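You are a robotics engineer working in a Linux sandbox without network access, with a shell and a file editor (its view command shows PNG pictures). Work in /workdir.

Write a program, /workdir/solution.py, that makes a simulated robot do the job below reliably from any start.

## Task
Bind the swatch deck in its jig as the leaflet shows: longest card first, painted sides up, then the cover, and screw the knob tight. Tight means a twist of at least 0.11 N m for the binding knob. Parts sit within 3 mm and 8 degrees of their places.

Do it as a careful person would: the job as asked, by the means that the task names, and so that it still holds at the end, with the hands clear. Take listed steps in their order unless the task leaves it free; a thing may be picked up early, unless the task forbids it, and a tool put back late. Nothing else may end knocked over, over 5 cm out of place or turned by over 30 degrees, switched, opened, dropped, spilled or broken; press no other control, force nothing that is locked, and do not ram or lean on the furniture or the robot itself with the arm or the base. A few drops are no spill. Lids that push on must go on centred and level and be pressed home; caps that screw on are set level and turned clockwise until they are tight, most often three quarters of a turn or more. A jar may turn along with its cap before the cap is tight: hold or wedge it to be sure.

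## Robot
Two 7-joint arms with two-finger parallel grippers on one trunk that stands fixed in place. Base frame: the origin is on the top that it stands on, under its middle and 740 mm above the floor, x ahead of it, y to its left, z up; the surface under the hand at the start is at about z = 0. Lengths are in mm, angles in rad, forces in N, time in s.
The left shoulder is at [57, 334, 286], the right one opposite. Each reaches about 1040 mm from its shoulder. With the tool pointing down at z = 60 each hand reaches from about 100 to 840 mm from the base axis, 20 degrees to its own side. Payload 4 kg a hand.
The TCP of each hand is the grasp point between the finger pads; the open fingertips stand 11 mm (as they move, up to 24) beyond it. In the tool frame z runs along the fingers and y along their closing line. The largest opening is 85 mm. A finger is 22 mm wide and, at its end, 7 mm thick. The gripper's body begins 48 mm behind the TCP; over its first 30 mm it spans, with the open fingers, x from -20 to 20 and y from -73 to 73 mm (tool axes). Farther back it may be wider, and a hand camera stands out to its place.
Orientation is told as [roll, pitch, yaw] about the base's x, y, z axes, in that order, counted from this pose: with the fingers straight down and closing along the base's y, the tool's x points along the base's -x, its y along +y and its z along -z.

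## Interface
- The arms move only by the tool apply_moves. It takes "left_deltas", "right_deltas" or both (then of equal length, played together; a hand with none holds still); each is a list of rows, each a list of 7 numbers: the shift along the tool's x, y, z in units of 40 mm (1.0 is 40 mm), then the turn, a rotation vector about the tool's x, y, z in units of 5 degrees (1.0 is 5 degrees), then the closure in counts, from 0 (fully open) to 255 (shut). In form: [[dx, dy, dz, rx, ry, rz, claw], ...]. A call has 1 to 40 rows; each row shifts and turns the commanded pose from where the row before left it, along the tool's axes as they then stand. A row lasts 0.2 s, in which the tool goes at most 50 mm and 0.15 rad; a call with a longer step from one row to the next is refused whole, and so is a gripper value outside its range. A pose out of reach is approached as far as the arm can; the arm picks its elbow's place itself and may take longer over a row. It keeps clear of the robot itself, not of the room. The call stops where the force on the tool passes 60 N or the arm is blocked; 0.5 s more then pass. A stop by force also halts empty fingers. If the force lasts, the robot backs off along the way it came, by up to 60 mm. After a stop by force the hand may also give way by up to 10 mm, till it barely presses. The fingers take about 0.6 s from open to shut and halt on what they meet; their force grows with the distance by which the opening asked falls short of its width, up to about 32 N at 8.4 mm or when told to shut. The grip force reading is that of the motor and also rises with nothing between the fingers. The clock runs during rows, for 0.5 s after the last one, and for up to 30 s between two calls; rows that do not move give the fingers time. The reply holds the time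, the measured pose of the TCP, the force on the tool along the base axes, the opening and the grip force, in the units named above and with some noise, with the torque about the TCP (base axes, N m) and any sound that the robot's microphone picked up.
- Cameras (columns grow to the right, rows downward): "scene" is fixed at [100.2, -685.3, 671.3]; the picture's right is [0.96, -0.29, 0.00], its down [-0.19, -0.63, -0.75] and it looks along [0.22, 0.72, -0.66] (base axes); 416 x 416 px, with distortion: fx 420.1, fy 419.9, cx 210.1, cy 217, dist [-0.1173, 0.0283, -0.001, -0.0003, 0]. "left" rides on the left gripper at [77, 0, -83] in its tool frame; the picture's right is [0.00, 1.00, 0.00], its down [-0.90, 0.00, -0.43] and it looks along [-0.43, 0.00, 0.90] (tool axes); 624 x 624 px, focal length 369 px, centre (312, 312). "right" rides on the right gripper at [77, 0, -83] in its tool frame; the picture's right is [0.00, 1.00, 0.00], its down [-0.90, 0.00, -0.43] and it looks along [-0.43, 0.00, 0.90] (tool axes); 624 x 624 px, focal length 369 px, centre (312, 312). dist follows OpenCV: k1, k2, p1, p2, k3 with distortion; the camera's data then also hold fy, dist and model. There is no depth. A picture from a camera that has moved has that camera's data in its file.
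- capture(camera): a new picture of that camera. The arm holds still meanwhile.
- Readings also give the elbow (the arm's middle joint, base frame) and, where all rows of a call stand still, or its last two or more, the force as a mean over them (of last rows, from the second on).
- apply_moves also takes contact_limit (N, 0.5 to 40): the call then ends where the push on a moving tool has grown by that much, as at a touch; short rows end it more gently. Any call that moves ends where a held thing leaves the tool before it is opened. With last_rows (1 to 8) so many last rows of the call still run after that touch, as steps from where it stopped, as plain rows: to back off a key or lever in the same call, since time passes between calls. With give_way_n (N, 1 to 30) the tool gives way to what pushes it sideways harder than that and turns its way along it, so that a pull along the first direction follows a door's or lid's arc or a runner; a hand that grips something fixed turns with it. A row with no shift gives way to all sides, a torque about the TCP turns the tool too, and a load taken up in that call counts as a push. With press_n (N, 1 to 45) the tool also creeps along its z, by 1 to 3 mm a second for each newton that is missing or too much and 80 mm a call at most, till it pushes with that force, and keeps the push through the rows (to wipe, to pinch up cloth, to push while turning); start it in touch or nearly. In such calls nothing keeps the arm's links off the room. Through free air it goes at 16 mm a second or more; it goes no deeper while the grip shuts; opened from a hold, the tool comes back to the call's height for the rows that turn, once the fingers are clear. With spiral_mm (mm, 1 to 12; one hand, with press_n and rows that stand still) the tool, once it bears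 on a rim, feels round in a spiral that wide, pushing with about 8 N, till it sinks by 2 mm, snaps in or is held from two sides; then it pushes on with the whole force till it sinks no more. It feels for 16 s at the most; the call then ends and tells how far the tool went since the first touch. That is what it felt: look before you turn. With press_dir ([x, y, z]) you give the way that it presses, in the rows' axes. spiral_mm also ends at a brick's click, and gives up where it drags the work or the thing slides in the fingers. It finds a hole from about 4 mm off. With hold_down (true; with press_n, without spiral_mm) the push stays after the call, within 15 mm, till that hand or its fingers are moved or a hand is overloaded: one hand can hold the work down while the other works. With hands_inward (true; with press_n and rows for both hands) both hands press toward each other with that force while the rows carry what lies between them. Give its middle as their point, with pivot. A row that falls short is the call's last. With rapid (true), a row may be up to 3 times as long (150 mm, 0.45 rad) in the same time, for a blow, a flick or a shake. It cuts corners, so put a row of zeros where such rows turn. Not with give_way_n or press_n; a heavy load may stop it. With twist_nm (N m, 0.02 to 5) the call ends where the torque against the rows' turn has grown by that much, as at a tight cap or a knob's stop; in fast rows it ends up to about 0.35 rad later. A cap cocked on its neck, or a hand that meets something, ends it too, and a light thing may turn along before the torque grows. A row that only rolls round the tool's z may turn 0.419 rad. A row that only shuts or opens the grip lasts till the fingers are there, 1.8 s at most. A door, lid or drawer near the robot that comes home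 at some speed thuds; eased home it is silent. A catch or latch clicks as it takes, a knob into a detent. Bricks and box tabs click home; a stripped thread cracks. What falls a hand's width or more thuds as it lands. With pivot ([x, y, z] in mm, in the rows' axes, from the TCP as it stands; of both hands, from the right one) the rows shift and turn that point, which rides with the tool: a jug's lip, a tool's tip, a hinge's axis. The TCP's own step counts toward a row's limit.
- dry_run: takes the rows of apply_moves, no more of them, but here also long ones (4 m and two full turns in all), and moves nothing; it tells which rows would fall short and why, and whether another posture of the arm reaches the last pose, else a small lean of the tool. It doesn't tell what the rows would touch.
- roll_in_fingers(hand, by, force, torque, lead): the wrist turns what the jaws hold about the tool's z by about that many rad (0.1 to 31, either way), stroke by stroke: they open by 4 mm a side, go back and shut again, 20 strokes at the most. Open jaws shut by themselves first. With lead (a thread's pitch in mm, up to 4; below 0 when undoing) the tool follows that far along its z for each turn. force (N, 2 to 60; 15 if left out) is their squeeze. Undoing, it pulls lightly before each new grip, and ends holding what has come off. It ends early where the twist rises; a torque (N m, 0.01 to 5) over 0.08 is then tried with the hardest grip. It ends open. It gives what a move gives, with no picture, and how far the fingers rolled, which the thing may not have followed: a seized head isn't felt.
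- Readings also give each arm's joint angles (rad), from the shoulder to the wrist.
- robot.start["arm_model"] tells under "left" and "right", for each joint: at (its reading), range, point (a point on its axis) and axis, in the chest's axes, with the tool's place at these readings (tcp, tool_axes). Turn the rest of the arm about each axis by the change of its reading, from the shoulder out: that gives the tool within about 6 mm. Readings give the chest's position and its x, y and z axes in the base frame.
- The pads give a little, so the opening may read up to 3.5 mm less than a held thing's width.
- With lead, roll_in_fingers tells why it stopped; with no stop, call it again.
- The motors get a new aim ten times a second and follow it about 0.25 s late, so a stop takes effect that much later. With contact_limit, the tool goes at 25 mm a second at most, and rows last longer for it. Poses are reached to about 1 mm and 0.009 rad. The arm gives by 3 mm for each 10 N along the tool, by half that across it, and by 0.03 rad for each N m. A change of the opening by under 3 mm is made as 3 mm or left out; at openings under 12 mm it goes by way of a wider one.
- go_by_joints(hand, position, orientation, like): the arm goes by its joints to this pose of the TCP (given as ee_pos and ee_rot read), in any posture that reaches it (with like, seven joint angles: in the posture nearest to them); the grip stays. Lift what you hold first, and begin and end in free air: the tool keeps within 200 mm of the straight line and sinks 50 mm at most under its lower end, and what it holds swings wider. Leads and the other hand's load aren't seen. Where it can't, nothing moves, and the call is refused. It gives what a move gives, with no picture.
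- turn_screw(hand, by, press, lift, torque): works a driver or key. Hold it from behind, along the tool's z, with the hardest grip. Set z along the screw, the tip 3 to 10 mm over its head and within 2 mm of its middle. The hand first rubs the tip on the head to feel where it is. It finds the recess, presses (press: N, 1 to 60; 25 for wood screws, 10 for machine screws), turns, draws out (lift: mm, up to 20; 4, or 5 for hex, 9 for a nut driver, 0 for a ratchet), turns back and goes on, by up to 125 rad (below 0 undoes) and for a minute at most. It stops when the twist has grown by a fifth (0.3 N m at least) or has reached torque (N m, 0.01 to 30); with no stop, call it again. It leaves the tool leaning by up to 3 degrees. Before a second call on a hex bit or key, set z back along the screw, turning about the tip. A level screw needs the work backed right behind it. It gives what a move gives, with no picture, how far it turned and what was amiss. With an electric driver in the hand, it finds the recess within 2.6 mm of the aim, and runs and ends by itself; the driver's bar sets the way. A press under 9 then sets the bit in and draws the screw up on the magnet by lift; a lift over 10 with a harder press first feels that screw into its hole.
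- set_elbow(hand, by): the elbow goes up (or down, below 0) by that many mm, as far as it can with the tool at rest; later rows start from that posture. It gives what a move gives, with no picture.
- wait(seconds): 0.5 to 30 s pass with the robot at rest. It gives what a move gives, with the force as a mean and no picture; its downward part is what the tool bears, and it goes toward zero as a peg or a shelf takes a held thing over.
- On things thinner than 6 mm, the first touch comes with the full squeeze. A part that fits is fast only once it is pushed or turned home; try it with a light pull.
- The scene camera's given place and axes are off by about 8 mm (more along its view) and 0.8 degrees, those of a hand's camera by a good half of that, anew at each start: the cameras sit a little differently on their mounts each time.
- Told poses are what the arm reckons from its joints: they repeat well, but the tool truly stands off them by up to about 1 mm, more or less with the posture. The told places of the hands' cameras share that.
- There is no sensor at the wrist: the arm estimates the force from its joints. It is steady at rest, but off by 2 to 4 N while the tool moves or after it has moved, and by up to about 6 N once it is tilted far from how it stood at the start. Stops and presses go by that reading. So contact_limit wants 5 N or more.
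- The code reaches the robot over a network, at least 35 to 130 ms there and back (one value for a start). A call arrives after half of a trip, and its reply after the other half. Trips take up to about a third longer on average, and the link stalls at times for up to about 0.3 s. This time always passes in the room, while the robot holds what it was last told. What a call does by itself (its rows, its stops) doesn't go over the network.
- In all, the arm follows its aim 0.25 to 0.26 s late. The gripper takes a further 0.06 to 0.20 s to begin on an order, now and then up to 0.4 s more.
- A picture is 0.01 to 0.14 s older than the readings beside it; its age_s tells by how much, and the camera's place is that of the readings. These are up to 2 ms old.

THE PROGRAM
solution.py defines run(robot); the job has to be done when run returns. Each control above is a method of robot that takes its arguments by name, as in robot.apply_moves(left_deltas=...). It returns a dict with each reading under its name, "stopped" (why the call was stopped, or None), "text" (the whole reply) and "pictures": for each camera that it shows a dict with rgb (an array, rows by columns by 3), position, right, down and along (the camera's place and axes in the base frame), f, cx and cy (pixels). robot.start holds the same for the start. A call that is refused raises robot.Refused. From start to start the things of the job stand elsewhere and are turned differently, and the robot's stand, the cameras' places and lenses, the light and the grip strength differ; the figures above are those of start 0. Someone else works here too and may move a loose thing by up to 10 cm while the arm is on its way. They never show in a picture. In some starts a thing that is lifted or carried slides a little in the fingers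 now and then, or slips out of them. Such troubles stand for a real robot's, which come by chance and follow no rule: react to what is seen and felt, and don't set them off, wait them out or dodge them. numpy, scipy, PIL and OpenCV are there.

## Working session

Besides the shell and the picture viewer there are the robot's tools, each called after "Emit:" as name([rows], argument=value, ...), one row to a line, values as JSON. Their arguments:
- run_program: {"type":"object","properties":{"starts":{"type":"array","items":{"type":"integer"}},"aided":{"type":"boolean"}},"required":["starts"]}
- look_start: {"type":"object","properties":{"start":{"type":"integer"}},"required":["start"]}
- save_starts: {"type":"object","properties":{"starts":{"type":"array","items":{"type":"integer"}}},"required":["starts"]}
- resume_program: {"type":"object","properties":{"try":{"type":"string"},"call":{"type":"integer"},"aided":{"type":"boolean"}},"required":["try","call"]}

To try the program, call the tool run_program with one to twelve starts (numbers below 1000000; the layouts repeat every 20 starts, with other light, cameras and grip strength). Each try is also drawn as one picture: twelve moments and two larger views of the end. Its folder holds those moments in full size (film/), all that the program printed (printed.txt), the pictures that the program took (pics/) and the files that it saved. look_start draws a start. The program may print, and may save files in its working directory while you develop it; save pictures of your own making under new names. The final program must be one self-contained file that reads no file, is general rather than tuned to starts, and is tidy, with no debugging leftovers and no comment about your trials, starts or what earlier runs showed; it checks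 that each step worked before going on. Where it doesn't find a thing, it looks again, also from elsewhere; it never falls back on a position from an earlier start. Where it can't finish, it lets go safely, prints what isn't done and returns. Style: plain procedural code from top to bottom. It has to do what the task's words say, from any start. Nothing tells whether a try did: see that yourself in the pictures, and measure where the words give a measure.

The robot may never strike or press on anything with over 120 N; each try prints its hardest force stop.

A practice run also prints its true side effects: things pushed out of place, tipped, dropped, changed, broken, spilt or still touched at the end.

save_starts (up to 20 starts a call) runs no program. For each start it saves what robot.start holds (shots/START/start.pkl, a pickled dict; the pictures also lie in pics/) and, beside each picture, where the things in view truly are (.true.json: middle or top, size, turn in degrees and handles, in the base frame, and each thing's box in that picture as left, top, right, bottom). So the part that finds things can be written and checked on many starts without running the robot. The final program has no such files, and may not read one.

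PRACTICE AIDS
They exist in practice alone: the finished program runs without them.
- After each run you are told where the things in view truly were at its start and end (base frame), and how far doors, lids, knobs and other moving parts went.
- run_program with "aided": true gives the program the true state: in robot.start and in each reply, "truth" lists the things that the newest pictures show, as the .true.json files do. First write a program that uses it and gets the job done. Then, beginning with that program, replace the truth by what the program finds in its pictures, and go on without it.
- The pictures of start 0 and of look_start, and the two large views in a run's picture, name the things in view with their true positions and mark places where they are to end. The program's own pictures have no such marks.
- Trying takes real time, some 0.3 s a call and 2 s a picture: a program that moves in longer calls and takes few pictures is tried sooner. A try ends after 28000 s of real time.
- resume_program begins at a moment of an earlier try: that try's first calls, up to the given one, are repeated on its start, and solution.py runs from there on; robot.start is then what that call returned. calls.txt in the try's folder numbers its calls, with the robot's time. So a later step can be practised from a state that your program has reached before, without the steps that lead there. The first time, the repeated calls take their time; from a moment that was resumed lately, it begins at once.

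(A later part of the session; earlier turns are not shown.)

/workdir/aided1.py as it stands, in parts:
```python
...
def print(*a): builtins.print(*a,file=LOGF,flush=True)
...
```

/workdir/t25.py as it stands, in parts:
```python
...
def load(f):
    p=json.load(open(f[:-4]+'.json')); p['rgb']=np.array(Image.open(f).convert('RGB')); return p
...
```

Emit:
run_program(starts=[168,169,170,171,172,173,174,175,176,177,178,179])

```text
start 168: the program ran to its end; ended at 605 s after 404 calls; force stops 0; side effects: none; picture: runs/103_start168/film.png
truly, at the start (base frame, mm): umber swatch card middle [354.0, 27.0, 15.0], turned -90.0 degrees; sienna swatch card middle [254.0, -207.0, 15.0], turned -90.0 degrees; sap swatch card middle [362.0, -339.0, 15.0], turned -90.0 degrees; leaf swatch card middle [366.0, 159.0, 15.0], turned -90.0 degrees; viridian swatch card middle [370.0, -141.0, 15.0], turned -90.0 degrees; cerulean swatch card middle [374.0, -273.0, 15.0], turned -90.0 degrees; ultramarine swatch card middle [234.0, 93.0, 15.0], turned -90.0 degrees; violet swatch card middle [382.0, 93.0, 15.0], turned -90.0 degrees; rose swatch card middle [226.0, -273.0, 15.0], turned -90.0 degrees; alizarin swatch card middle [222.0, -141.0, 15.0], turned -90.0 degrees; burnt orange swatch card middle [218.0, 159.0, 15.0], turned -90.0 degrees; gold swatch card middle [214.0, -339.0, 15.0], turned -90.0 degrees; lemon swatch card middle [402.0, -207.0, 15.0], turned -90.0 degrees; deck cover middle [207.0, 27.0, 16.0], turned -90.0 degrees; binding knob middle [429.0, -57.0, 15.0], turned 90.0 degrees; swatch leaflet middle [573.0, -82.0, 133.0], turned -91.0 degrees
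truly, at the end (base frame, mm): umber swatch card middle [302.0, -57.0, 23.0], turned -90.0 degrees; sienna swatch card middle [305.0, -58.0, 25.0], turned -90.0 degrees; sap swatch card middle [310.0, -57.0, 27.0], turned -90.0 degrees; leaf swatch card middle [314.0, -57.0, 29.0], turned -90.0 degrees; viridian swatch card middle [317.0, -57.0, 31.0], turned -90.0 degrees; cerulean swatch card middle [321.0, -57.0, 33.0], turned -90.0 degrees; ultramarine swatch card middle [325.0, -57.0, 35.0], turned -90.0 degrees; violet swatch card middle [330.0, -57.0, 37.0], turned -90.0 degrees; rose swatch card middle [334.0, -57.0, 39.0], turned -90.0 degrees; alizarin swatch card middle [338.0, -57.0, 41.0], turned -90.0 degrees; burnt orange swatch card middle [341.0, -57.0, 43.0], turned -90.0 degrees; gold swatch card middle [345.0, -57.0, 45.0], turned -90.0 degrees; lemon swatch card middle [349.0, -57.0, 47.0], turned -90.0 degrees; deck cover middle [354.0, -57.0, 49.0], turned -90.0 degrees; binding knob middle [375.0, -58.0, 59.0], turned -62.0 degrees; deck back middle [298.0, -58.0, 37.0], turned -90.0 degrees
The deck is bound and the knob is tight.

start 169: the program ran to its end; ended at 605 s after 420 calls; force stops 0; side effects: none; picture: runs/103_start169/film.png
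truly, at the start (base frame, mm): umber swatch card middle [354.0, 27.0, 15.0], turned -90.0 degrees; sienna swatch card middle [254.0, -207.0, 15.0], turned -90.0 degrees; sap swatch card middle [362.0, -339.0, 15.0], turned -90.0 degrees; leaf swatch card middle [366.0, 159.0, 15.0], turned -90.0 degrees; viridian swatch card middle [370.0, -141.0, 15.0], turned -90.0 degrees; cerulean swatch card middle [374.0, -273.0, 15.0], turned -90.0 degrees; ultramarine swatch card middle [234.0, 93.0, 15.0], turned -90.0 degrees; violet swatch card middle [382.0, 93.0, 15.0], turned -90.0 degrees; rose swatch card middle [226.0, -273.0, 15.0], turned -90.0 degrees; alizarin swatch card middle [222.0, -141.0, 15.0], turned -90.0 degrees; burnt orange swatch card middle [218.0, 159.0, 15.0], turned -90.0 degrees; gold swatch card middle [214.0, -339.0, 15.0], turned -90.0 degrees; lemon swatch card middle [402.0, -207.0, 15.0], turned -90.0 degrees; deck cover middle [207.0, 27.0, 16.0], turned -90.0 degrees; binding knob middle [433.0, -21.0, 15.0], turned 104.0 degrees; swatch leaflet middle [574.0, -54.0, 133.0], turned -90.0 degrees
truly, at the end (base frame, mm): umber swatch card middle [302.0, -58.0, 23.0], turned -90.0 degrees; sienna swatch card middle [306.0, -58.0, 25.0], turned -90.0 degrees; sap swatch card middle [310.0, -58.0, 27.0], turned -90.0 degrees; leaf swatch card middle [314.0, -58.0, 29.0], turned -90.0 degrees; viridian swatch card middle [318.0, -57.0, 31.0], turned -90.0 degrees; cerulean swatch card middle [322.0, -57.0, 33.0], turned -90.0 degrees; ultramarine swatch card middle [326.0, -57.0, 35.0], turned -90.0 degrees; violet swatch card middle [330.0, -57.0, 37.0], turned -90.0 degrees; rose swatch card middle [334.0, -57.0, 39.0], turned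 -90.0 degrees; alizarin swatch card middle [338.0, -57.0, 41.0], turned -90.0 degrees; burnt orange swatch card middle [342.0, -57.0, 43.0], turned -90.0 degrees; gold swatch card middle [346.0, -57.0, 45.0], turned -90.0 degrees; lemon swatch card middle [350.0, -57.0, 47.0], turned -90.0 degrees; deck cover middle [354.0, -57.0, 49.0], turned -90.0 degrees; binding knob middle [375.0, -57.0, 59.0], turned -33.0 degrees; deck back middle [298.0, -57.0, 37.0], turned -90.0 degrees
The deck is bound and the knob is tight.

start 170: the program ran to its end; ended at 589 s after 404 calls; force stops 0; side effects: none; picture: runs/103_start170/film.png
truly, at the start (base frame, mm): umber swatch card middle [354.0, 27.0, 15.0], turned -90.0 degrees; sienna swatch card middle [254.0, -207.0, 15.0], turned -90.0 degrees; sap swatch card middle [362.0, -339.0, 15.0], turned -90.0 degrees; leaf swatch card middle [366.0, 159.0, 15.0], turned -90.0 degrees; viridian swatch card middle [370.0, -141.0, 15.0], turned -90.0 degrees; cerulean swatch card middle [374.0, -273.0, 15.0], turned -90.0 degrees; ultramarine swatch card middle [234.0, 93.0, 15.0], turned -90.0 degrees; violet swatch card middle [382.0, 93.0, 15.0], turned -90.0 degrees; rose swatch card middle [226.0, -273.0, 15.0], turned -90.0 degrees; alizarin swatch card middle [222.0, -141.0, 15.0], turned -90.0 degrees; burnt orange swatch card middle [218.0, 159.0, 15.0], turned -90.0 degrees; gold swatch card middle [214.0, -339.0, 15.0], turned -90.0 degrees; lemon swatch card middle [402.0, -207.0, 15.0], turned -90.0 degrees; deck cover middle [207.0, 27.0, 16.0], turned -90.0 degrees; binding knob middle [436.0, -98.0, 15.0], turned 3.0 degrees; swatch leaflet middle [574.0, -54.0, 133.0], turned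 -91.0 degrees
truly, at the end (base frame, mm): umber swatch card middle [301.0, -56.0, 23.0], turned -90.0 degrees; sienna swatch card middle [306.0, -56.0, 25.0], turned -90.0 degrees; sap swatch card middle [310.0, -56.0, 27.0], turned -90.0 degrees; leaf swatch card middle [313.0, -56.0, 29.0], turned -90.0 degrees; viridian swatch card middle [317.0, -56.0, 31.0], turned -90.0 degrees; cerulean swatch card middle [321.0, -56.0, 33.0], turned -90.0 degrees; ultramarine swatch card middle [326.0, -56.0, 35.0], turned -90.0 degrees; violet swatch card middle [329.0, -56.0, 37.0], turned -90.0 degrees; rose swatch card middle [333.0, -56.0, 39.0], turned -90.0 degrees; alizarin swatch card middle [337.0, -56.0, 41.0], turned -90.0 degrees; burnt orange swatch card middle [341.0, -56.0, 43.0], turned -91.0 degrees; gold swatch card middle [345.0, -56.0, 45.0], turned -91.0 degrees; lemon swatch card middle [349.0, -56.0, 47.0], turned -91.0 degrees; deck cover middle [354.0, -56.0, 49.0], turned -91.0 degrees; binding knob middle [375.0, -57.0, 59.0], turned -135.0 degrees; deck back middle [298.0, -56.0, 37.0], turned -90.0 degrees
The deck is bound and the knob is tight.

start 171: the program ran to its end; ended at 605 s after 405 calls; force stops 0; side effects: none; picture: runs/103_start171/film.png
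truly, at the start (base frame, mm): umber swatch card middle [354.0, -23.0, 15.0], turned -90.0 degrees; sienna swatch card middle [254.0, -257.0, 15.0], turned -90.0 degrees; sap swatch card middle [362.0, -389.0, 15.0], turned -90.0 degrees; leaf swatch card middle [366.0, 109.0, 15.0], turned -90.0 degrees; viridian swatch card middle [370.0, -191.0, 15.0], turned -90.0 degrees; cerulean swatch card middle [374.0, -323.0, 15.0], turned -90.0 degrees; ultramarine swatch card middle [234.0, 43.0, 15.0], turned -90.0 degrees; violet swatch card middle [382.0, 43.0, 15.0], turned -90.0 degrees; rose swatch card middle [226.0, -323.0, 15.0], turned -90.0 degrees; alizarin swatch card middle [222.0, -191.0, 15.0], turned -90.0 degrees; burnt orange swatch card middle [218.0, 109.0, 15.0], turned -90.0 degrees; gold swatch card middle [214.0, -389.0, 15.0], turned -90.0 degrees; lemon swatch card middle [402.0, -257.0, 15.0], turned -90.0 degrees; deck cover middle [207.0, -23.0, 16.0], turned -90.0 degrees; binding knob middle [429.0, -107.0, 15.0], turned 90.0 degrees; swatch leaflet middle [570.0, -130.0, 133.0], turned -90.0 degrees
truly, at the end (base frame, mm): umber swatch card middle [302.0, -108.0, 23.0], turned -89.0 degrees; sienna swatch card middle [307.0, -108.0, 25.0], turned -89.0 degrees; sap swatch card middle [311.0, -108.0, 27.0], turned -89.0 degrees; leaf swatch card middle [315.0, -108.0, 29.0], turned -89.0 degrees; viridian swatch card middle [318.0, -108.0, 31.0], turned -89.0 degrees; cerulean swatch card middle [322.0, -108.0, 33.0], turned -89.0 degrees; ultramarine swatch card middle [326.0, -108.0, 35.0], turned -89.0 degrees; violet swatch card middle [330.0, -108.0, 37.0], turned -89.0 degrees; rose swatch card middle [334.0, -108.0, 39.0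], turned -89.0 degrees; alizarin swatch card middle [338.0, -108.0, 41.0], turned -89.0 degrees; burnt orange swatch card middle [343.0, -108.0, 43.0], turned -89.0 degrees; gold swatch card middle [347.0, -107.0, 45.0], turned -89.0 degrees; lemon swatch card middle [350.0, -107.0, 47.0], turned -89.0 degrees; deck cover middle [356.0, -107.0, 49.0], turned -90.0 degrees; binding knob middle [375.0, -108.0, 59.0], turned -38.0 degrees; deck back middle [298.0, -109.0, 37.0], turned -89.0 degrees
The deck is bound and the knob is tight.

start 172: the program ran to its end; ended at 594 s after 406 calls; force stops 0; side effects: none; picture: runs/103_start172/film.png
truly, at the start (base frame, mm): umber swatch card middle [404.0, -23.0, 15.0], turned -90.0 degrees; sienna swatch card middle [304.0, -257.0, 15.0], turned -90.0 degrees; sap swatch card middle [412.0, -389.0, 15.0], turned -90.0 degrees; leaf swatch card middle [416.0, 109.0, 15.0], turned -90.0 degrees; viridian swatch card middle [420.0, -191.0, 15.0], turned -90.0 degrees; cerulean swatch card middle [424.0, -323.0, 15.0], turned -90.0 degrees; ultramarine swatch card middle [284.0, 43.0, 15.0], turned -90.0 degrees; violet swatch card middle [432.0, 43.0, 15.0], turned -90.0 degrees; rose swatch card middle [276.0, -323.0, 15.0], turned -90.0 degrees; alizarin swatch card middle [272.0, -191.0, 15.0], turned -90.0 degrees; burnt orange swatch card middle [268.0, 109.0, 15.0], turned -90.0 degrees; gold swatch card middle [264.0, -389.0, 15.0], turned -90.0 degrees; lemon swatch card middle [452.0, -257.0, 15.0], turned -90.0 degrees; deck cover middle [257.0, -23.0, 16.0], turned -90.0 degrees; binding knob middle [468.0, -102.0, 15.0], turned 100.0 degrees; swatch leaflet middle [623.0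, -155.0, 133.0], turned -89.0 degrees
truly, at the end (base frame, mm): umber swatch card middle [351.0, -107.0, 23.0], turned -90.0 degrees; sienna swatch card middle [355.0, -107.0, 25.0], turned -90.0 degrees; sap swatch card middle [359.0, -107.0, 27.0], turned -90.0 degrees; leaf swatch card middle [363.0, -107.0, 29.0], turned -90.0 degrees; viridian swatch card middle [367.0, -107.0, 31.0], turned -90.0 degrees; cerulean swatch card middle [371.0, -107.0, 33.0], turned -90.0 degrees; ultramarine swatch card middle [375.0, -107.0, 35.0], turned -90.0 degrees; violet swatch card middle [379.0, -107.0, 37.0], turned -90.0 degrees; rose swatch card middle [383.0, -107.0, 39.0], turned -90.0 degrees; alizarin swatch card middle [387.0, -107.0, 41.0], turned -90.0 degrees; burnt orange swatch card middle [391.0, -107.0, 43.0], turned -89.0 degrees; gold swatch card middle [395.0, -107.0, 45.0], turned -89.0 degrees; lemon swatch card middle [399.0, -107.0, 47.0], turned -90.0 degrees; deck cover middle [404.0, -107.0, 49.0], turned -90.0 degrees; binding knob middle [425.0, -107.0, 59.0], turned -38.0 degrees; deck back middle [348.0, -107.0, 37.0], turned -90.0 degrees
The deck is bound and the knob is tight.

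start 173: the program ran to its end; ended at 593 s after 397 calls; force stops 0; side effects: none; picture: runs/103_start173/film.png
truly, at the start (base frame, mm): umber swatch card middle [354.0, 127.0, 15.0], turned -90.0 degrees; sienna swatch card middle [254.0, -107.0, 15.0], turned -90.0 degrees; sap swatch card middle [362.0, -239.0, 15.0], turned -90.0 degrees; leaf swatch card middle [366.0, 259.0, 15.0], turned -90.0 degrees; viridian swatch card middle [370.0, -41.0, 15.0], turned -90.0 degrees; cerulean swatch card middle [374.0, -173.0, 15.0], turned -90.0 degrees; ultramarine swatch card middle [234.0, 193.0, 15.0], turned -90.0 degrees; violet swatch card middle [382.0, 193.0, 15.0], turned -90.0 degrees; rose swatch card middle [226.0, -173.0, 15.0], turned -90.0 degrees; alizarin swatch card middle [222.0, -41.0, 15.0], turned -90.0 degrees; burnt orange swatch card middle [218.0, 259.0, 15.0], turned -90.0 degrees; gold swatch card middle [214.0, -239.0, 15.0], turned -90.0 degrees; lemon swatch card middle [402.0, -107.0, 15.0], turned -90.0 degrees; deck cover middle [207.0, 127.0, 16.0], turned -90.0 degrees; binding knob middle [445.0, 39.0, 15.0], turned -135.0 degrees; swatch leaflet middle [583.0, -32.0, 133.0], turned -90.0 degrees
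truly, at the end (base frame, mm): umber swatch card middle [302.0, 42.0, 23.0], turned -89.0 degrees; sienna swatch card middle [306.0, 42.0, 25.0], turned -89.0 degrees; sap swatch card middle [310.0, 42.0, 27.0], turned -89.0 degrees; leaf swatch card middle [314.0, 42.0, 29.0], turned -89.0 degrees; viridian swatch card middle [318.0, 42.0, 31.0], turned -89.0 degrees; cerulean swatch card middle [322.0, 42.0, 33.0], turned -89.0 degrees; ultramarine swatch card middle [326.0, 42.0, 35.0], turned -89.0 degrees; violet swatch card middle [330.0, 42.0, 37.0], turned -89.0 degrees; rose swatch card middle [334.0, 42.0, 39.0], turned -89.0 degrees; alizarin swatch card middle [338.0, 42.0, 41.0], turned -89.0 degrees; burnt orange swatch card middle [342.0, 42.0, 43.0], turned -89.0 degrees; gold swatch card middle [346.0, 43.0, 45.0], turned -89.0 degrees; lemon swatch card middle [350.0, 43.0, 47.0], turned -89.0 degrees; deck cover middle [354.0, 43.0, 49.0], turned -90.0 degrees; binding knob middle [375.0, 43.0, 59.0], turned 88.0 degrees; deck back middle [298.0, 42.0, 37.0], turned -89.0 degrees
The deck is bound and the knob is tight.

start 174: the program ran to its end; ended at 610 s after 411 calls; force stops 0; side effects: none; picture: runs/103_start174/film.png
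truly, at the start (base frame, mm): umber swatch card middle [354.0, 27.0, 15.0], turned -90.0 degrees; sienna swatch card middle [254.0, -207.0, 15.0], turned -90.0 degrees; sap swatch card middle [362.0, -339.0, 15.0], turned -90.0 degrees; leaf swatch card middle [366.0, 159.0, 15.0], turned -90.0 degrees; viridian swatch card middle [370.0, -141.0, 15.0], turned -90.0 degrees; cerulean swatch card middle [374.0, -273.0, 15.0], turned -90.0 degrees; ultramarine swatch card middle [234.0, 93.0, 15.0], turned -90.0 degrees; violet swatch card middle [382.0, 93.0, 15.0], turned -90.0 degrees; rose swatch card middle [226.0, -273.0, 15.0], turned -90.0 degrees; alizarin swatch card middle [222.0, -141.0, 15.0], turned -90.0 degrees; burnt orange swatch card middle [218.0, 159.0, 15.0], turned -90.0 degrees; gold swatch card middle [214.0, -339.0, 15.0], turned -90.0 degrees; lemon swatch card middle [402.0, -207.0, 15.0], turned -90.0 degrees; deck cover middle [207.0, 27.0, 16.0], turned -90.0 degrees; binding knob middle [418.0, -27.0, 15.0], turned 36.0 degrees; swatch leaflet middle [570.0, -80.0, 133.0], turned -90.0 degrees
truly, at the end (base frame, mm): umber swatch card middle [301.0, -56.0, 23.0], turned -90.0 degrees; sienna swatch card middle [306.0, -56.0, 25.0], turned -90.0 degrees; sap swatch card middle [310.0, -56.0, 27.0], turned -90.0 degrees; leaf swatch card middle [314.0, -56.0, 29.0], turned -90.0 degrees; viridian swatch card middle [318.0, -56.0, 31.0], turned -90.0 degrees; cerulean swatch card middle [322.0, -56.0, 33.0], turned -90.0 degrees; ultramarine swatch card middle [326.0, -56.0, 35.0], turned -90.0 degrees; violet swatch card middle [330.0, -56.0, 37.0], turned -90.0 degrees; rose swatch card middle [334.0, -56.0, 39.0], turned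 -90.0 degrees; alizarin swatch card middle [338.0, -56.0, 41.0], turned -90.0 degrees; burnt orange swatch card middle [342.0, -56.0, 43.0], turned -90.0 degrees; gold swatch card middle [346.0, -56.0, 45.0], turned -90.0 degrees; lemon swatch card middle [350.0, -56.0, 47.0], turned -90.0 degrees; deck cover middle [355.0, -56.0, 49.0], turned -89.0 degrees; binding knob middle [375.0, -57.0, 59.0], turned -102.0 degrees; deck back middle [298.0, -56.0, 37.0], turned -90.0 degrees
The deck is bound and the knob is tight.

start 175: the program ran to its end; ended at 595 s after 414 calls; force stops 0; side effects: none; picture: runs/103_start175/film.png
truly, at the start (base frame, mm): umber swatch card middle [354.0, 27.0, 15.0], turned -90.0 degrees; sienna swatch card middle [254.0, -207.0, 15.0], turned -90.0 degrees; sap swatch card middle [362.0, -339.0, 15.0], turned -90.0 degrees; leaf swatch card middle [366.0, 159.0, 15.0], turned -90.0 degrees; viridian swatch card middle [370.0, -141.0, 15.0], turned -90.0 degrees; cerulean swatch card middle [374.0, -273.0, 15.0], turned -90.0 degrees; ultramarine swatch card middle [234.0, 93.0, 15.0], turned -90.0 degrees; violet swatch card middle [382.0, 93.0, 15.0], turned -90.0 degrees; rose swatch card middle [226.0, -273.0, 15.0], turned -90.0 degrees; alizarin swatch card middle [222.0, -141.0, 15.0], turned -90.0 degrees; burnt orange swatch card middle [218.0, 159.0, 15.0], turned -90.0 degrees; gold swatch card middle [214.0, -339.0, 15.0], turned -90.0 degrees; lemon swatch card middle [402.0, -207.0, 15.0], turned -90.0 degrees; deck cover middle [207.0, 27.0, 16.0], turned -90.0 degrees; binding knob middle [414.0, -45.0, 15.0], turned -164.0 degrees; swatch leaflet middle [576.0, -60.0, 133.0],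 turned -92.0 degrees
truly, at the end (base frame, mm): umber swatch card middle [302.0, -57.0, 23.0], turned -90.0 degrees; sienna swatch card middle [306.0, -57.0, 25.0], turned -90.0 degrees; sap swatch card middle [310.0, -57.0, 27.0], turned -90.0 degrees; leaf swatch card middle [314.0, -57.0, 29.0], turned -90.0 degrees; viridian swatch card middle [318.0, -57.0, 31.0], turned -90.0 degrees; cerulean swatch card middle [322.0, -57.0, 33.0], turned -90.0 degrees; ultramarine swatch card middle [326.0, -57.0, 35.0], turned -90.0 degrees; violet swatch card middle [330.0, -57.0, 37.0], turned -90.0 degrees; rose swatch card middle [334.0, -57.0, 39.0], turned -90.0 degrees; alizarin swatch card middle [338.0, -57.0, 41.0], turned -89.0 degrees; burnt orange swatch card middle [342.0, -57.0, 43.0], turned -89.0 degrees; gold swatch card middle [347.0, -57.0, 45.0], turned -89.0 degrees; lemon swatch card middle [351.0, -57.0, 47.0], turned -89.0 degrees; deck cover middle [355.0, -57.0, 49.0], turned -90.0 degrees; binding knob middle [375.0, -57.0, 59.0], turned 59.0 degrees; deck back middle [298.0, -57.0, 37.0], turned -90.0 degrees
The deck is bound and the knob is tight.

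start 176: the program ran to its end; ended at 590 s after 405 calls; force stops 0; side effects: none; picture: runs/103_start176/film.png
truly, at the start (base frame, mm): umber swatch card middle [354.0, -23.0, 15.0], turned -90.0 degrees; sienna swatch card middle [254.0, -257.0, 15.0], turned -90.0 degrees; sap swatch card middle [362.0, -389.0, 15.0], turned -90.0 degrees; leaf swatch card middle [366.0, 109.0, 15.0], turned -90.0 degrees; viridian swatch card middle [370.0, -191.0, 15.0], turned -90.0 degrees; cerulean swatch card middle [374.0, -323.0, 15.0], turned -90.0 degrees; ultramarine swatch card middle [234.0, 43.0, 15.0], turned -90.0 degrees; violet swatch card middle [382.0, 43.0, 15.0], turned -90.0 degrees; rose swatch card middle [226.0, -323.0, 15.0], turned -90.0 degrees; alizarin swatch card middle [222.0, -191.0, 15.0], turned -90.0 degrees; burnt orange swatch card middle [218.0, 109.0, 15.0], turned -90.0 degrees; gold swatch card middle [214.0, -389.0, 15.0], turned -90.0 degrees; lemon swatch card middle [402.0, -257.0, 15.0], turned -90.0 degrees; deck cover middle [207.0, -23.0, 16.0], turned -90.0 degrees; binding knob middle [429.0, -107.0, 15.0], turned 90.0 degrees; swatch leaflet middle [574.0, -127.0, 133.0], turned -91.0 degrees
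truly, at the end (base frame, mm): umber swatch card middle [303.0, -107.0, 23.0], turned -90.0 degrees; sienna swatch card middle [306.0, -107.0, 25.0], turned -90.0 degrees; sap swatch card middle [309.0, -107.0, 27.0], turned -90.0 degrees; leaf swatch card middle [313.0, -107.0, 29.0], turned -90.0 degrees; viridian swatch card middle [318.0, -107.0, 31.0], turned -90.0 degrees; cerulean swatch card middle [323.0, -107.0, 33.0], turned -90.0 degrees; ultramarine swatch card middle [326.0, -106.0, 35.0], turned -90.0 degrees; violet swatch card middle [331.0, -106.0, 37.0], turned -91.0 degrees; rose swatch card middle [334.0, -106.0, 39.0], turned -91.0 degrees; alizarin swatch card middle [338.0, -106.0, 41.0], turned -91.0 degrees; burnt orange swatch card middle [342.0, -106.0, 43.0], turned -91.0 degrees; gold swatch card middle [346.0, -106.0, 45.0], turned -90.0 degrees; lemon swatch card middle [350.0, -106.0, 47.0], turned -90.0 degrees; deck cover middle [355.0, -106.0, 49.0], turned -90.0 degrees; binding knob middle [375.0, -106.0, 59.0], turned -50.0 degrees; deck back middle [298.0, -106.0, 37.0], turned -90.0 degrees
The deck is bound and the knob is tight.

start 177: the program ran to its end; ended at 601 s after 410 calls; force stops 0; side effects: none; picture: runs/103_start177/film.png
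truly, at the start (base frame, mm): umber swatch card middle [304.0, 127.0, 15.0], turned -90.0 degrees; sienna swatch card middle [204.0, -107.0, 15.0], turned -90.0 degrees; sap swatch card middle [312.0, -239.0, 15.0], turned -90.0 degrees; leaf swatch card middle [316.0, 259.0, 15.0], turned -90.0 degrees; viridian swatch card middle [320.0, -41.0, 15.0], turned -90.0 degrees; cerulean swatch card middle [324.0, -173.0, 15.0], turned -90.0 degrees; ultramarine swatch card middle [184.0, 193.0, 15.0], turned -90.0 degrees; violet swatch card middle [332.0, 193.0, 15.0], turned -90.0 degrees; rose swatch card middle [176.0, -173.0, 15.0], turned -90.0 degrees; alizarin swatch card middle [172.0, -41.0, 15.0], turned -90.0 degrees; burnt orange swatch card middle [168.0, 259.0, 15.0], turned -90.0 degrees; gold swatch card middle [164.0, -239.0, 15.0], turned -90.0 degrees; lemon swatch card middle [352.0, -107.0, 15.0], turned -90.0 degrees; deck cover middle [157.0, 127.0, 16.0], turned -90.0 degrees; binding knob middle [372.0, 53.0, 15.0], turned -41.0 degrees; swatch leaflet middle [534.0, -2.0, 133.0], turned -90.0 degrees
truly, at the end (base frame, mm): umber swatch card middle [251.0, 41.0, 23.0], turned -89.0 degrees; sienna swatch card middle [256.0, 41.0, 25.0], turned -89.0 degrees; sap swatch card middle [260.0, 42.0, 27.0], turned -89.0 degrees; leaf swatch card middle [263.0, 42.0, 29.0], turned -89.0 degrees; viridian swatch card middle [268.0, 42.0, 31.0], turned -89.0 degrees; cerulean swatch card middle [272.0, 42.0, 33.0], turned -89.0 degrees; ultramarine swatch card middle [276.0, 42.0, 35.0], turned -89.0 degrees; violet swatch card middle [280.0, 42.0, 37.0], turned -89.0 degrees; rose swatch card middle [284.0, 42.0, 39.0], turned -89.0 degrees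; alizarin swatch card middle [288.0, 42.0, 41.0], turned -89.0 degrees; burnt orange swatch card middle [292.0, 42.0, 43.0], turned -90.0 degrees; gold swatch card middle [296.0, 42.0, 45.0], turned -90.0 degrees; lemon swatch card middle [300.0, 42.0, 47.0], turned -91.0 degrees; deck cover middle [304.0, 43.0, 49.0], turned -91.0 degrees; binding knob middle [325.0, 43.0, 59.0], turned -173.0 degrees; deck back middle [248.0, 41.0, 37.0], turned -89.0 degrees
The deck is bound and the knob is tight.

start 178: the program ran to its end; ended at 619 s after 413 calls; force stops 0; side effects: none; picture: runs/103_start178/film.png
truly, at the start (base frame, mm): umber swatch card middle [354.0, 27.0, 15.0], turned -90.0 degrees; sienna swatch card middle [254.0, -207.0, 15.0], turned -90.0 degrees; sap swatch card middle [362.0, -339.0, 15.0], turned -90.0 degrees; leaf swatch card middle [366.0, 159.0, 15.0], turned -90.0 degrees; viridian swatch card middle [370.0, -141.0, 15.0], turned -90.0 degrees; cerulean swatch card middle [374.0, -273.0, 15.0], turned -90.0 degrees; ultramarine swatch card middle [234.0, 93.0, 15.0], turned -90.0 degrees; violet swatch card middle [382.0, 93.0, 15.0], turned -90.0 degrees; rose swatch card middle [226.0, -273.0, 15.0], turned -90.0 degrees; alizarin swatch card middle [222.0, -141.0, 15.0], turned -90.0 degrees; burnt orange swatch card middle [218.0, 159.0, 15.0], turned -90.0 degrees; gold swatch card middle [214.0, -339.0, 15.0], turned -90.0 degrees; lemon swatch card middle [402.0, -207.0, 15.0], turned -90.0 degrees; deck cover middle [207.0, 27.0, 16.0], turned -90.0 degrees; binding knob middle [420.0, -76.0, 15.0], turned -13.0 degrees; blue t-shirt middle [283.0, 325.0, 24.0], its own corners (two of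 the hem, then the upper outer ends) [[291.0, 295.0, 1.0], [303.0, 317.0, 1.0], [260.0, 374.0, 1.0], [364.0, 309.0, 7.0]], the middle of its top edge [223.0, 324.0, 10.0], 23% lying open
truly, at the end (base frame, mm): umber swatch card middle [302.0, -57.0, 23.0], turned -90.0 degrees; sienna swatch card middle [306.0, -56.0, 25.0], turned -90.0 degrees; sap swatch card middle [310.0, -56.0, 27.0], turned -90.0 degrees; leaf swatch card middle [314.0, -56.0, 29.0], turned -90.0 degrees; viridian swatch card middle [318.0, -56.0, 31.0], turned -90.0 degrees; cerulean swatch card middle [322.0, -56.0, 33.0], turned -90.0 degrees; ultramarine swatch card middle [326.0, -56.0, 35.0], turned -90.0 degrees; violet swatch card middle [330.0, -57.0, 37.0], turned -90.0 degrees; rose swatch card middle [334.0, -56.0, 39.0], turned -90.0 degrees; alizarin swatch card middle [338.0, -56.0, 41.0], turned -90.0 degrees; burnt orange swatch card middle [342.0, -56.0, 43.0], turned -89.0 degrees; gold swatch card middle [346.0, -56.0, 45.0], turned -90.0 degrees; lemon swatch card middle [350.0, -56.0, 47.0], turned -90.0 degrees; deck cover middle [355.0, -56.0, 49.0], turned -90.0 degrees; binding knob middle [375.0, -57.0, 59.0], turned -151.0 degrees; deck back middle [298.0, -56.0, 37.0], turned -90.0 degrees
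The deck is bound and the knob is tight.

start 179: the program ran to its end; ended at 596 s after 390 calls; force stops 0; side effects: none; picture: runs/103_start179/film.png
truly, at the start (base frame, mm): umber swatch card middle [354.0, 27.0, 15.0], turned -90.0 degrees; sienna swatch card middle [254.0, -207.0, 15.0], turned -90.0 degrees; sap swatch card middle [362.0, -339.0, 15.0], turned -90.0 degrees; leaf swatch card middle [366.0, 159.0, 15.0], turned -90.0 degrees; viridian swatch card middle [370.0, -141.0, 15.0], turned -90.0 degrees; cerulean swatch card middle [374.0, -273.0, 15.0], turned -90.0 degrees; ultramarine swatch card middle [234.0, 93.0, 15.0], turned -90.0 degrees; violet swatch card middle [382.0, 93.0, 15.0], turned -90.0 degrees; rose swatch card middle [226.0, -273.0, 15.0], turned -90.0 degrees; alizarin swatch card middle [222.0, -141.0, 15.0], turned -90.0 degrees; burnt orange swatch card middle [218.0, 159.0, 15.0], turned -90.0 degrees; gold swatch card middle [214.0, -339.0, 15.0], turned -90.0 degrees; lemon swatch card middle [402.0, -207.0, 15.0], turned -90.0 degrees; deck cover middle [207.0, 27.0, 16.0], turned -90.0 degrees; binding knob middle [415.0, -84.0, 15.0], turned 9.0 degrees; swatch leaflet middle [578.0, -127.0, 133.0], turned -89.0 degrees
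truly, at the end (base frame, mm): umber swatch card middle [302.0, -57.0, 23.0], turned -90.0 degrees; sienna swatch card middle [306.0, -57.0, 25.0], turned -90.0 degrees; sap swatch card middle [310.0, -58.0, 27.0], turned -90.0 degrees; leaf swatch card middle [314.0, -57.0, 29.0], turned -90.0 degrees; viridian swatch card middle [318.0, -57.0, 31.0], turned -90.0 degrees; cerulean swatch card middle [322.0, -57.0, 33.0], turned -90.0 degrees; ultramarine swatch card middle [326.0, -57.0, 35.0], turned -90.0 degrees; violet swatch card middle [330.0, -57.0, 37.0], turned -90.0 degrees; rose swatch card middle [334.0, -57.0, 39.0], turned -90.0 degrees; alizarin swatch card middle [338.0, -57.0, 41.0], turned -90.0 degrees; burnt orange swatch card middle [342.0, -57.0, 43.0], turned -90.0 degrees; gold swatch card middle [346.0, -57.0, 45.0], turned -90.0 degrees; lemon swatch card middle [350.0, -57.0, 47.0], turned -90.0 degrees; deck cover middle [355.0, -57.0, 49.0], turned -90.0 degrees; binding knob middle [375.0, -57.0, 59.0], turned -125.0 degrees; deck back middle [298.0, -57.0, 37.0], turned -90.0 degrees
The deck is bound and the knob is tight.
```

```bash
cd /workdir; cmp solution.py final_v20.py && cmp solution.py runs/103_start179/solution.py && echo same; for d in runs/103_start*; do echo $d captures $(grep -c capture $d/calls.txt) rolls $(grep -c roll_in $d/calls.txt); done; python3 - <<'E'
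import glob
from PIL import Image
fs=sorted(glob.glob('runs/103_start*'))
im=Image.new('RGB',(6*220,2*300+2*200))
for k,d in enumerate(fs):
    last=sorted(glob.glob(d+'/pics/*_right.png'))[-1]
    im.paste(Image.open(last).convert('RGB').crop((150,0,474,442)).resize((220,300)),((k%6)*220,(k//6)*500))
    im.paste(Image.open(d+'/film.png').convert('RGB').crop((1020,400,1220,600)),((k%6)*220+10,(k//6)*500+300))
im.save('m.png')
E
```

```text
same
runs/103_start168 captures 68 rolls 4
runs/103_start169 captures 68 rolls 4
runs/103_start170 captures 68 rolls 4
runs/103_start171 captures 68 rolls 4
runs/103_start172 captures 72 rolls 4
runs/103_start173 captures 68 rolls 4
runs/103_start174 captures 68 rolls 4
runs/103_start175 captures 68 rolls 4
runs/103_start176 captures 69 rolls 4
runs/103_start177 captures 69 rolls 4
runs/103_start178 captures 68 rolls 4
runs/103_start179 captures 68 rolls 4
```

View /workdir/m.png

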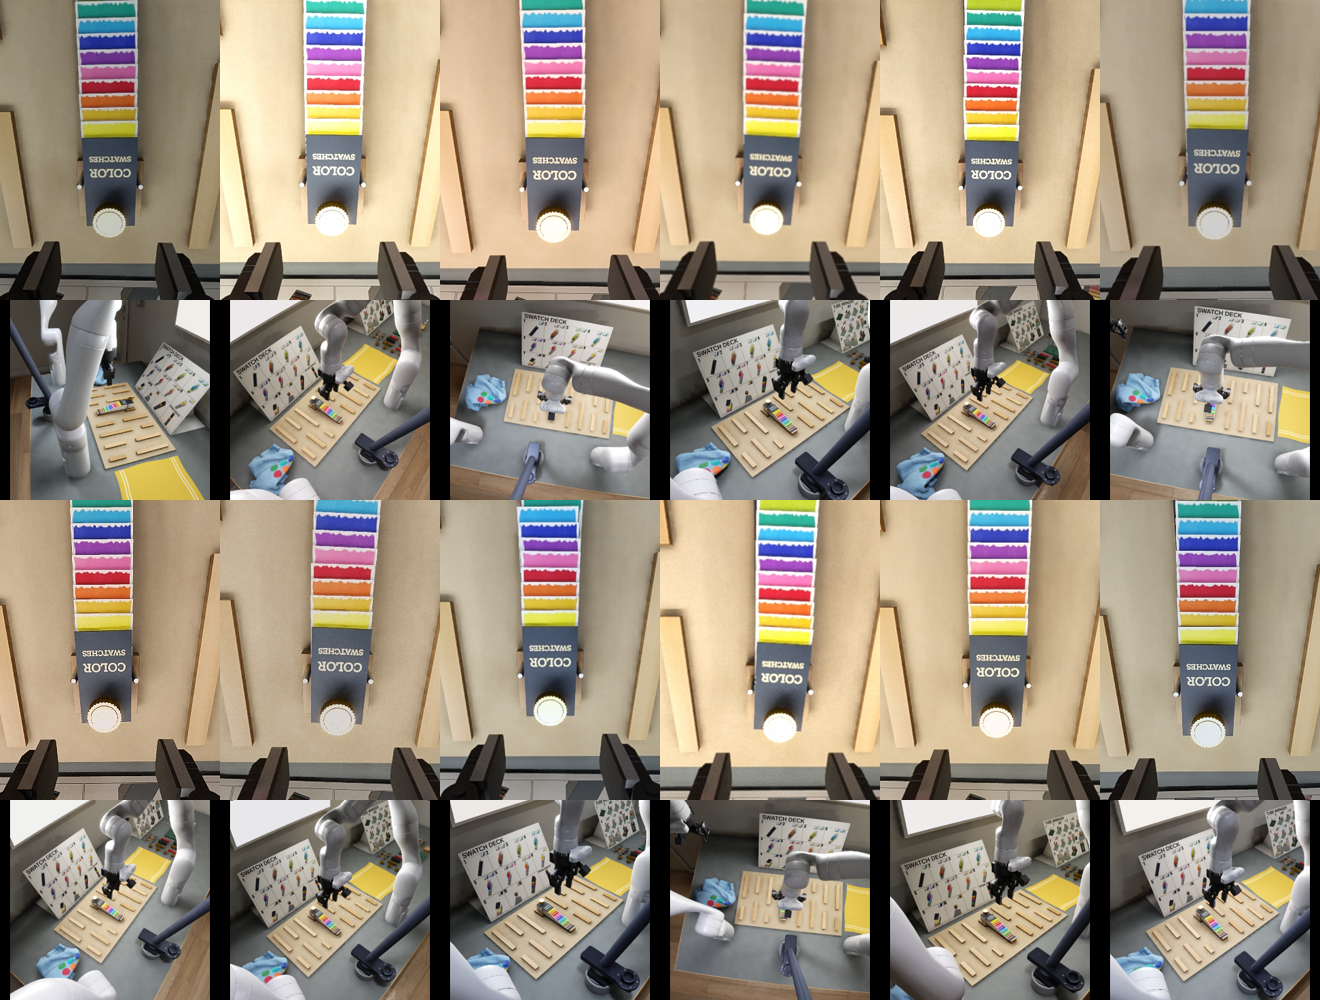

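```bash
cd /workdir && python3 - <<'E'
import glob,json
for s in (172,176,177):
    fs=[f for f in sorted(glob.glob('runs/103_start%d/pics/*_right.json'%s))][1:]
    P=[json.load(open(f))['position'] for f in fs]
    print(s,len(P),' '.join('%d:%.0f,%.0f,%.0f'%(k,*p) if s==172 and k>58 else '%.0f'%p[2] for k,p in enumerate(P) if k>=7))
E
```

```text
172 72 172 170 149 177 172 169 149 178 172 168 148 180 171 169 148 182 172 169 148 184 172 169 148 186 172 170 149 188 172 170 149 191 183 180 159 193 172 170 148 195 172 170 148 197 182 180 160 198 171 170 148 200 59:162,-22,174 60:310,-107,171 61:318,-110,171 62:306,-107,172 63:310,-107,160 64:308,-108,172 65:307,-107,151 66:310,-108,202 67:423,-108,214 68:430,-108,143 69:390,-102,175 70:348,-108,179 71:348,-107,208
176 69 173 171 150 178 184 181 161 179 172 170 149 181 172 170 149 184 172 170 150 185 173 171 150 187 172 170 150 190 172 171 149 191 192 189 168 194 185 182 161 196 172 170 149 197 191 189 168 199 172 171 149 201 174 172 152 203 204 226 148 176 180 211
177 69 175 172 152 178 174 171 150 180 174 172 150 183 173 170 150 184 174 172 150 186 174 172 150 188 173 170 151 190 173 171 150 194 191 189 168 194 174 171 150 196 192 189 169 199 202 199 177 200 174 171 150 203 176 174 154 205 204 225 153 177 181 212
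```

```bash
cd /workdir && python3 - <<'E'
import glob
from PIL import Image
fs=sorted(glob.glob('runs/103_start172/pics/*_right.png'))[1:][60:67]
im=Image.new('RGB',(7*200,300))
for k,f in enumerate(fs): im.paste(Image.open(f).convert('RGB').crop((182,170,442,560)).resize((200,300)),(k*200,0))
im.save('m.png')
E
```

```text
(no output)
```

View /workdir/m.png

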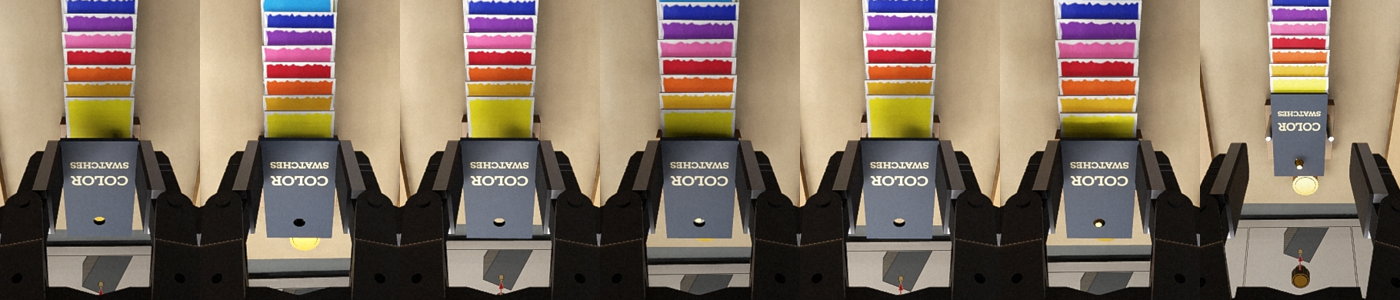

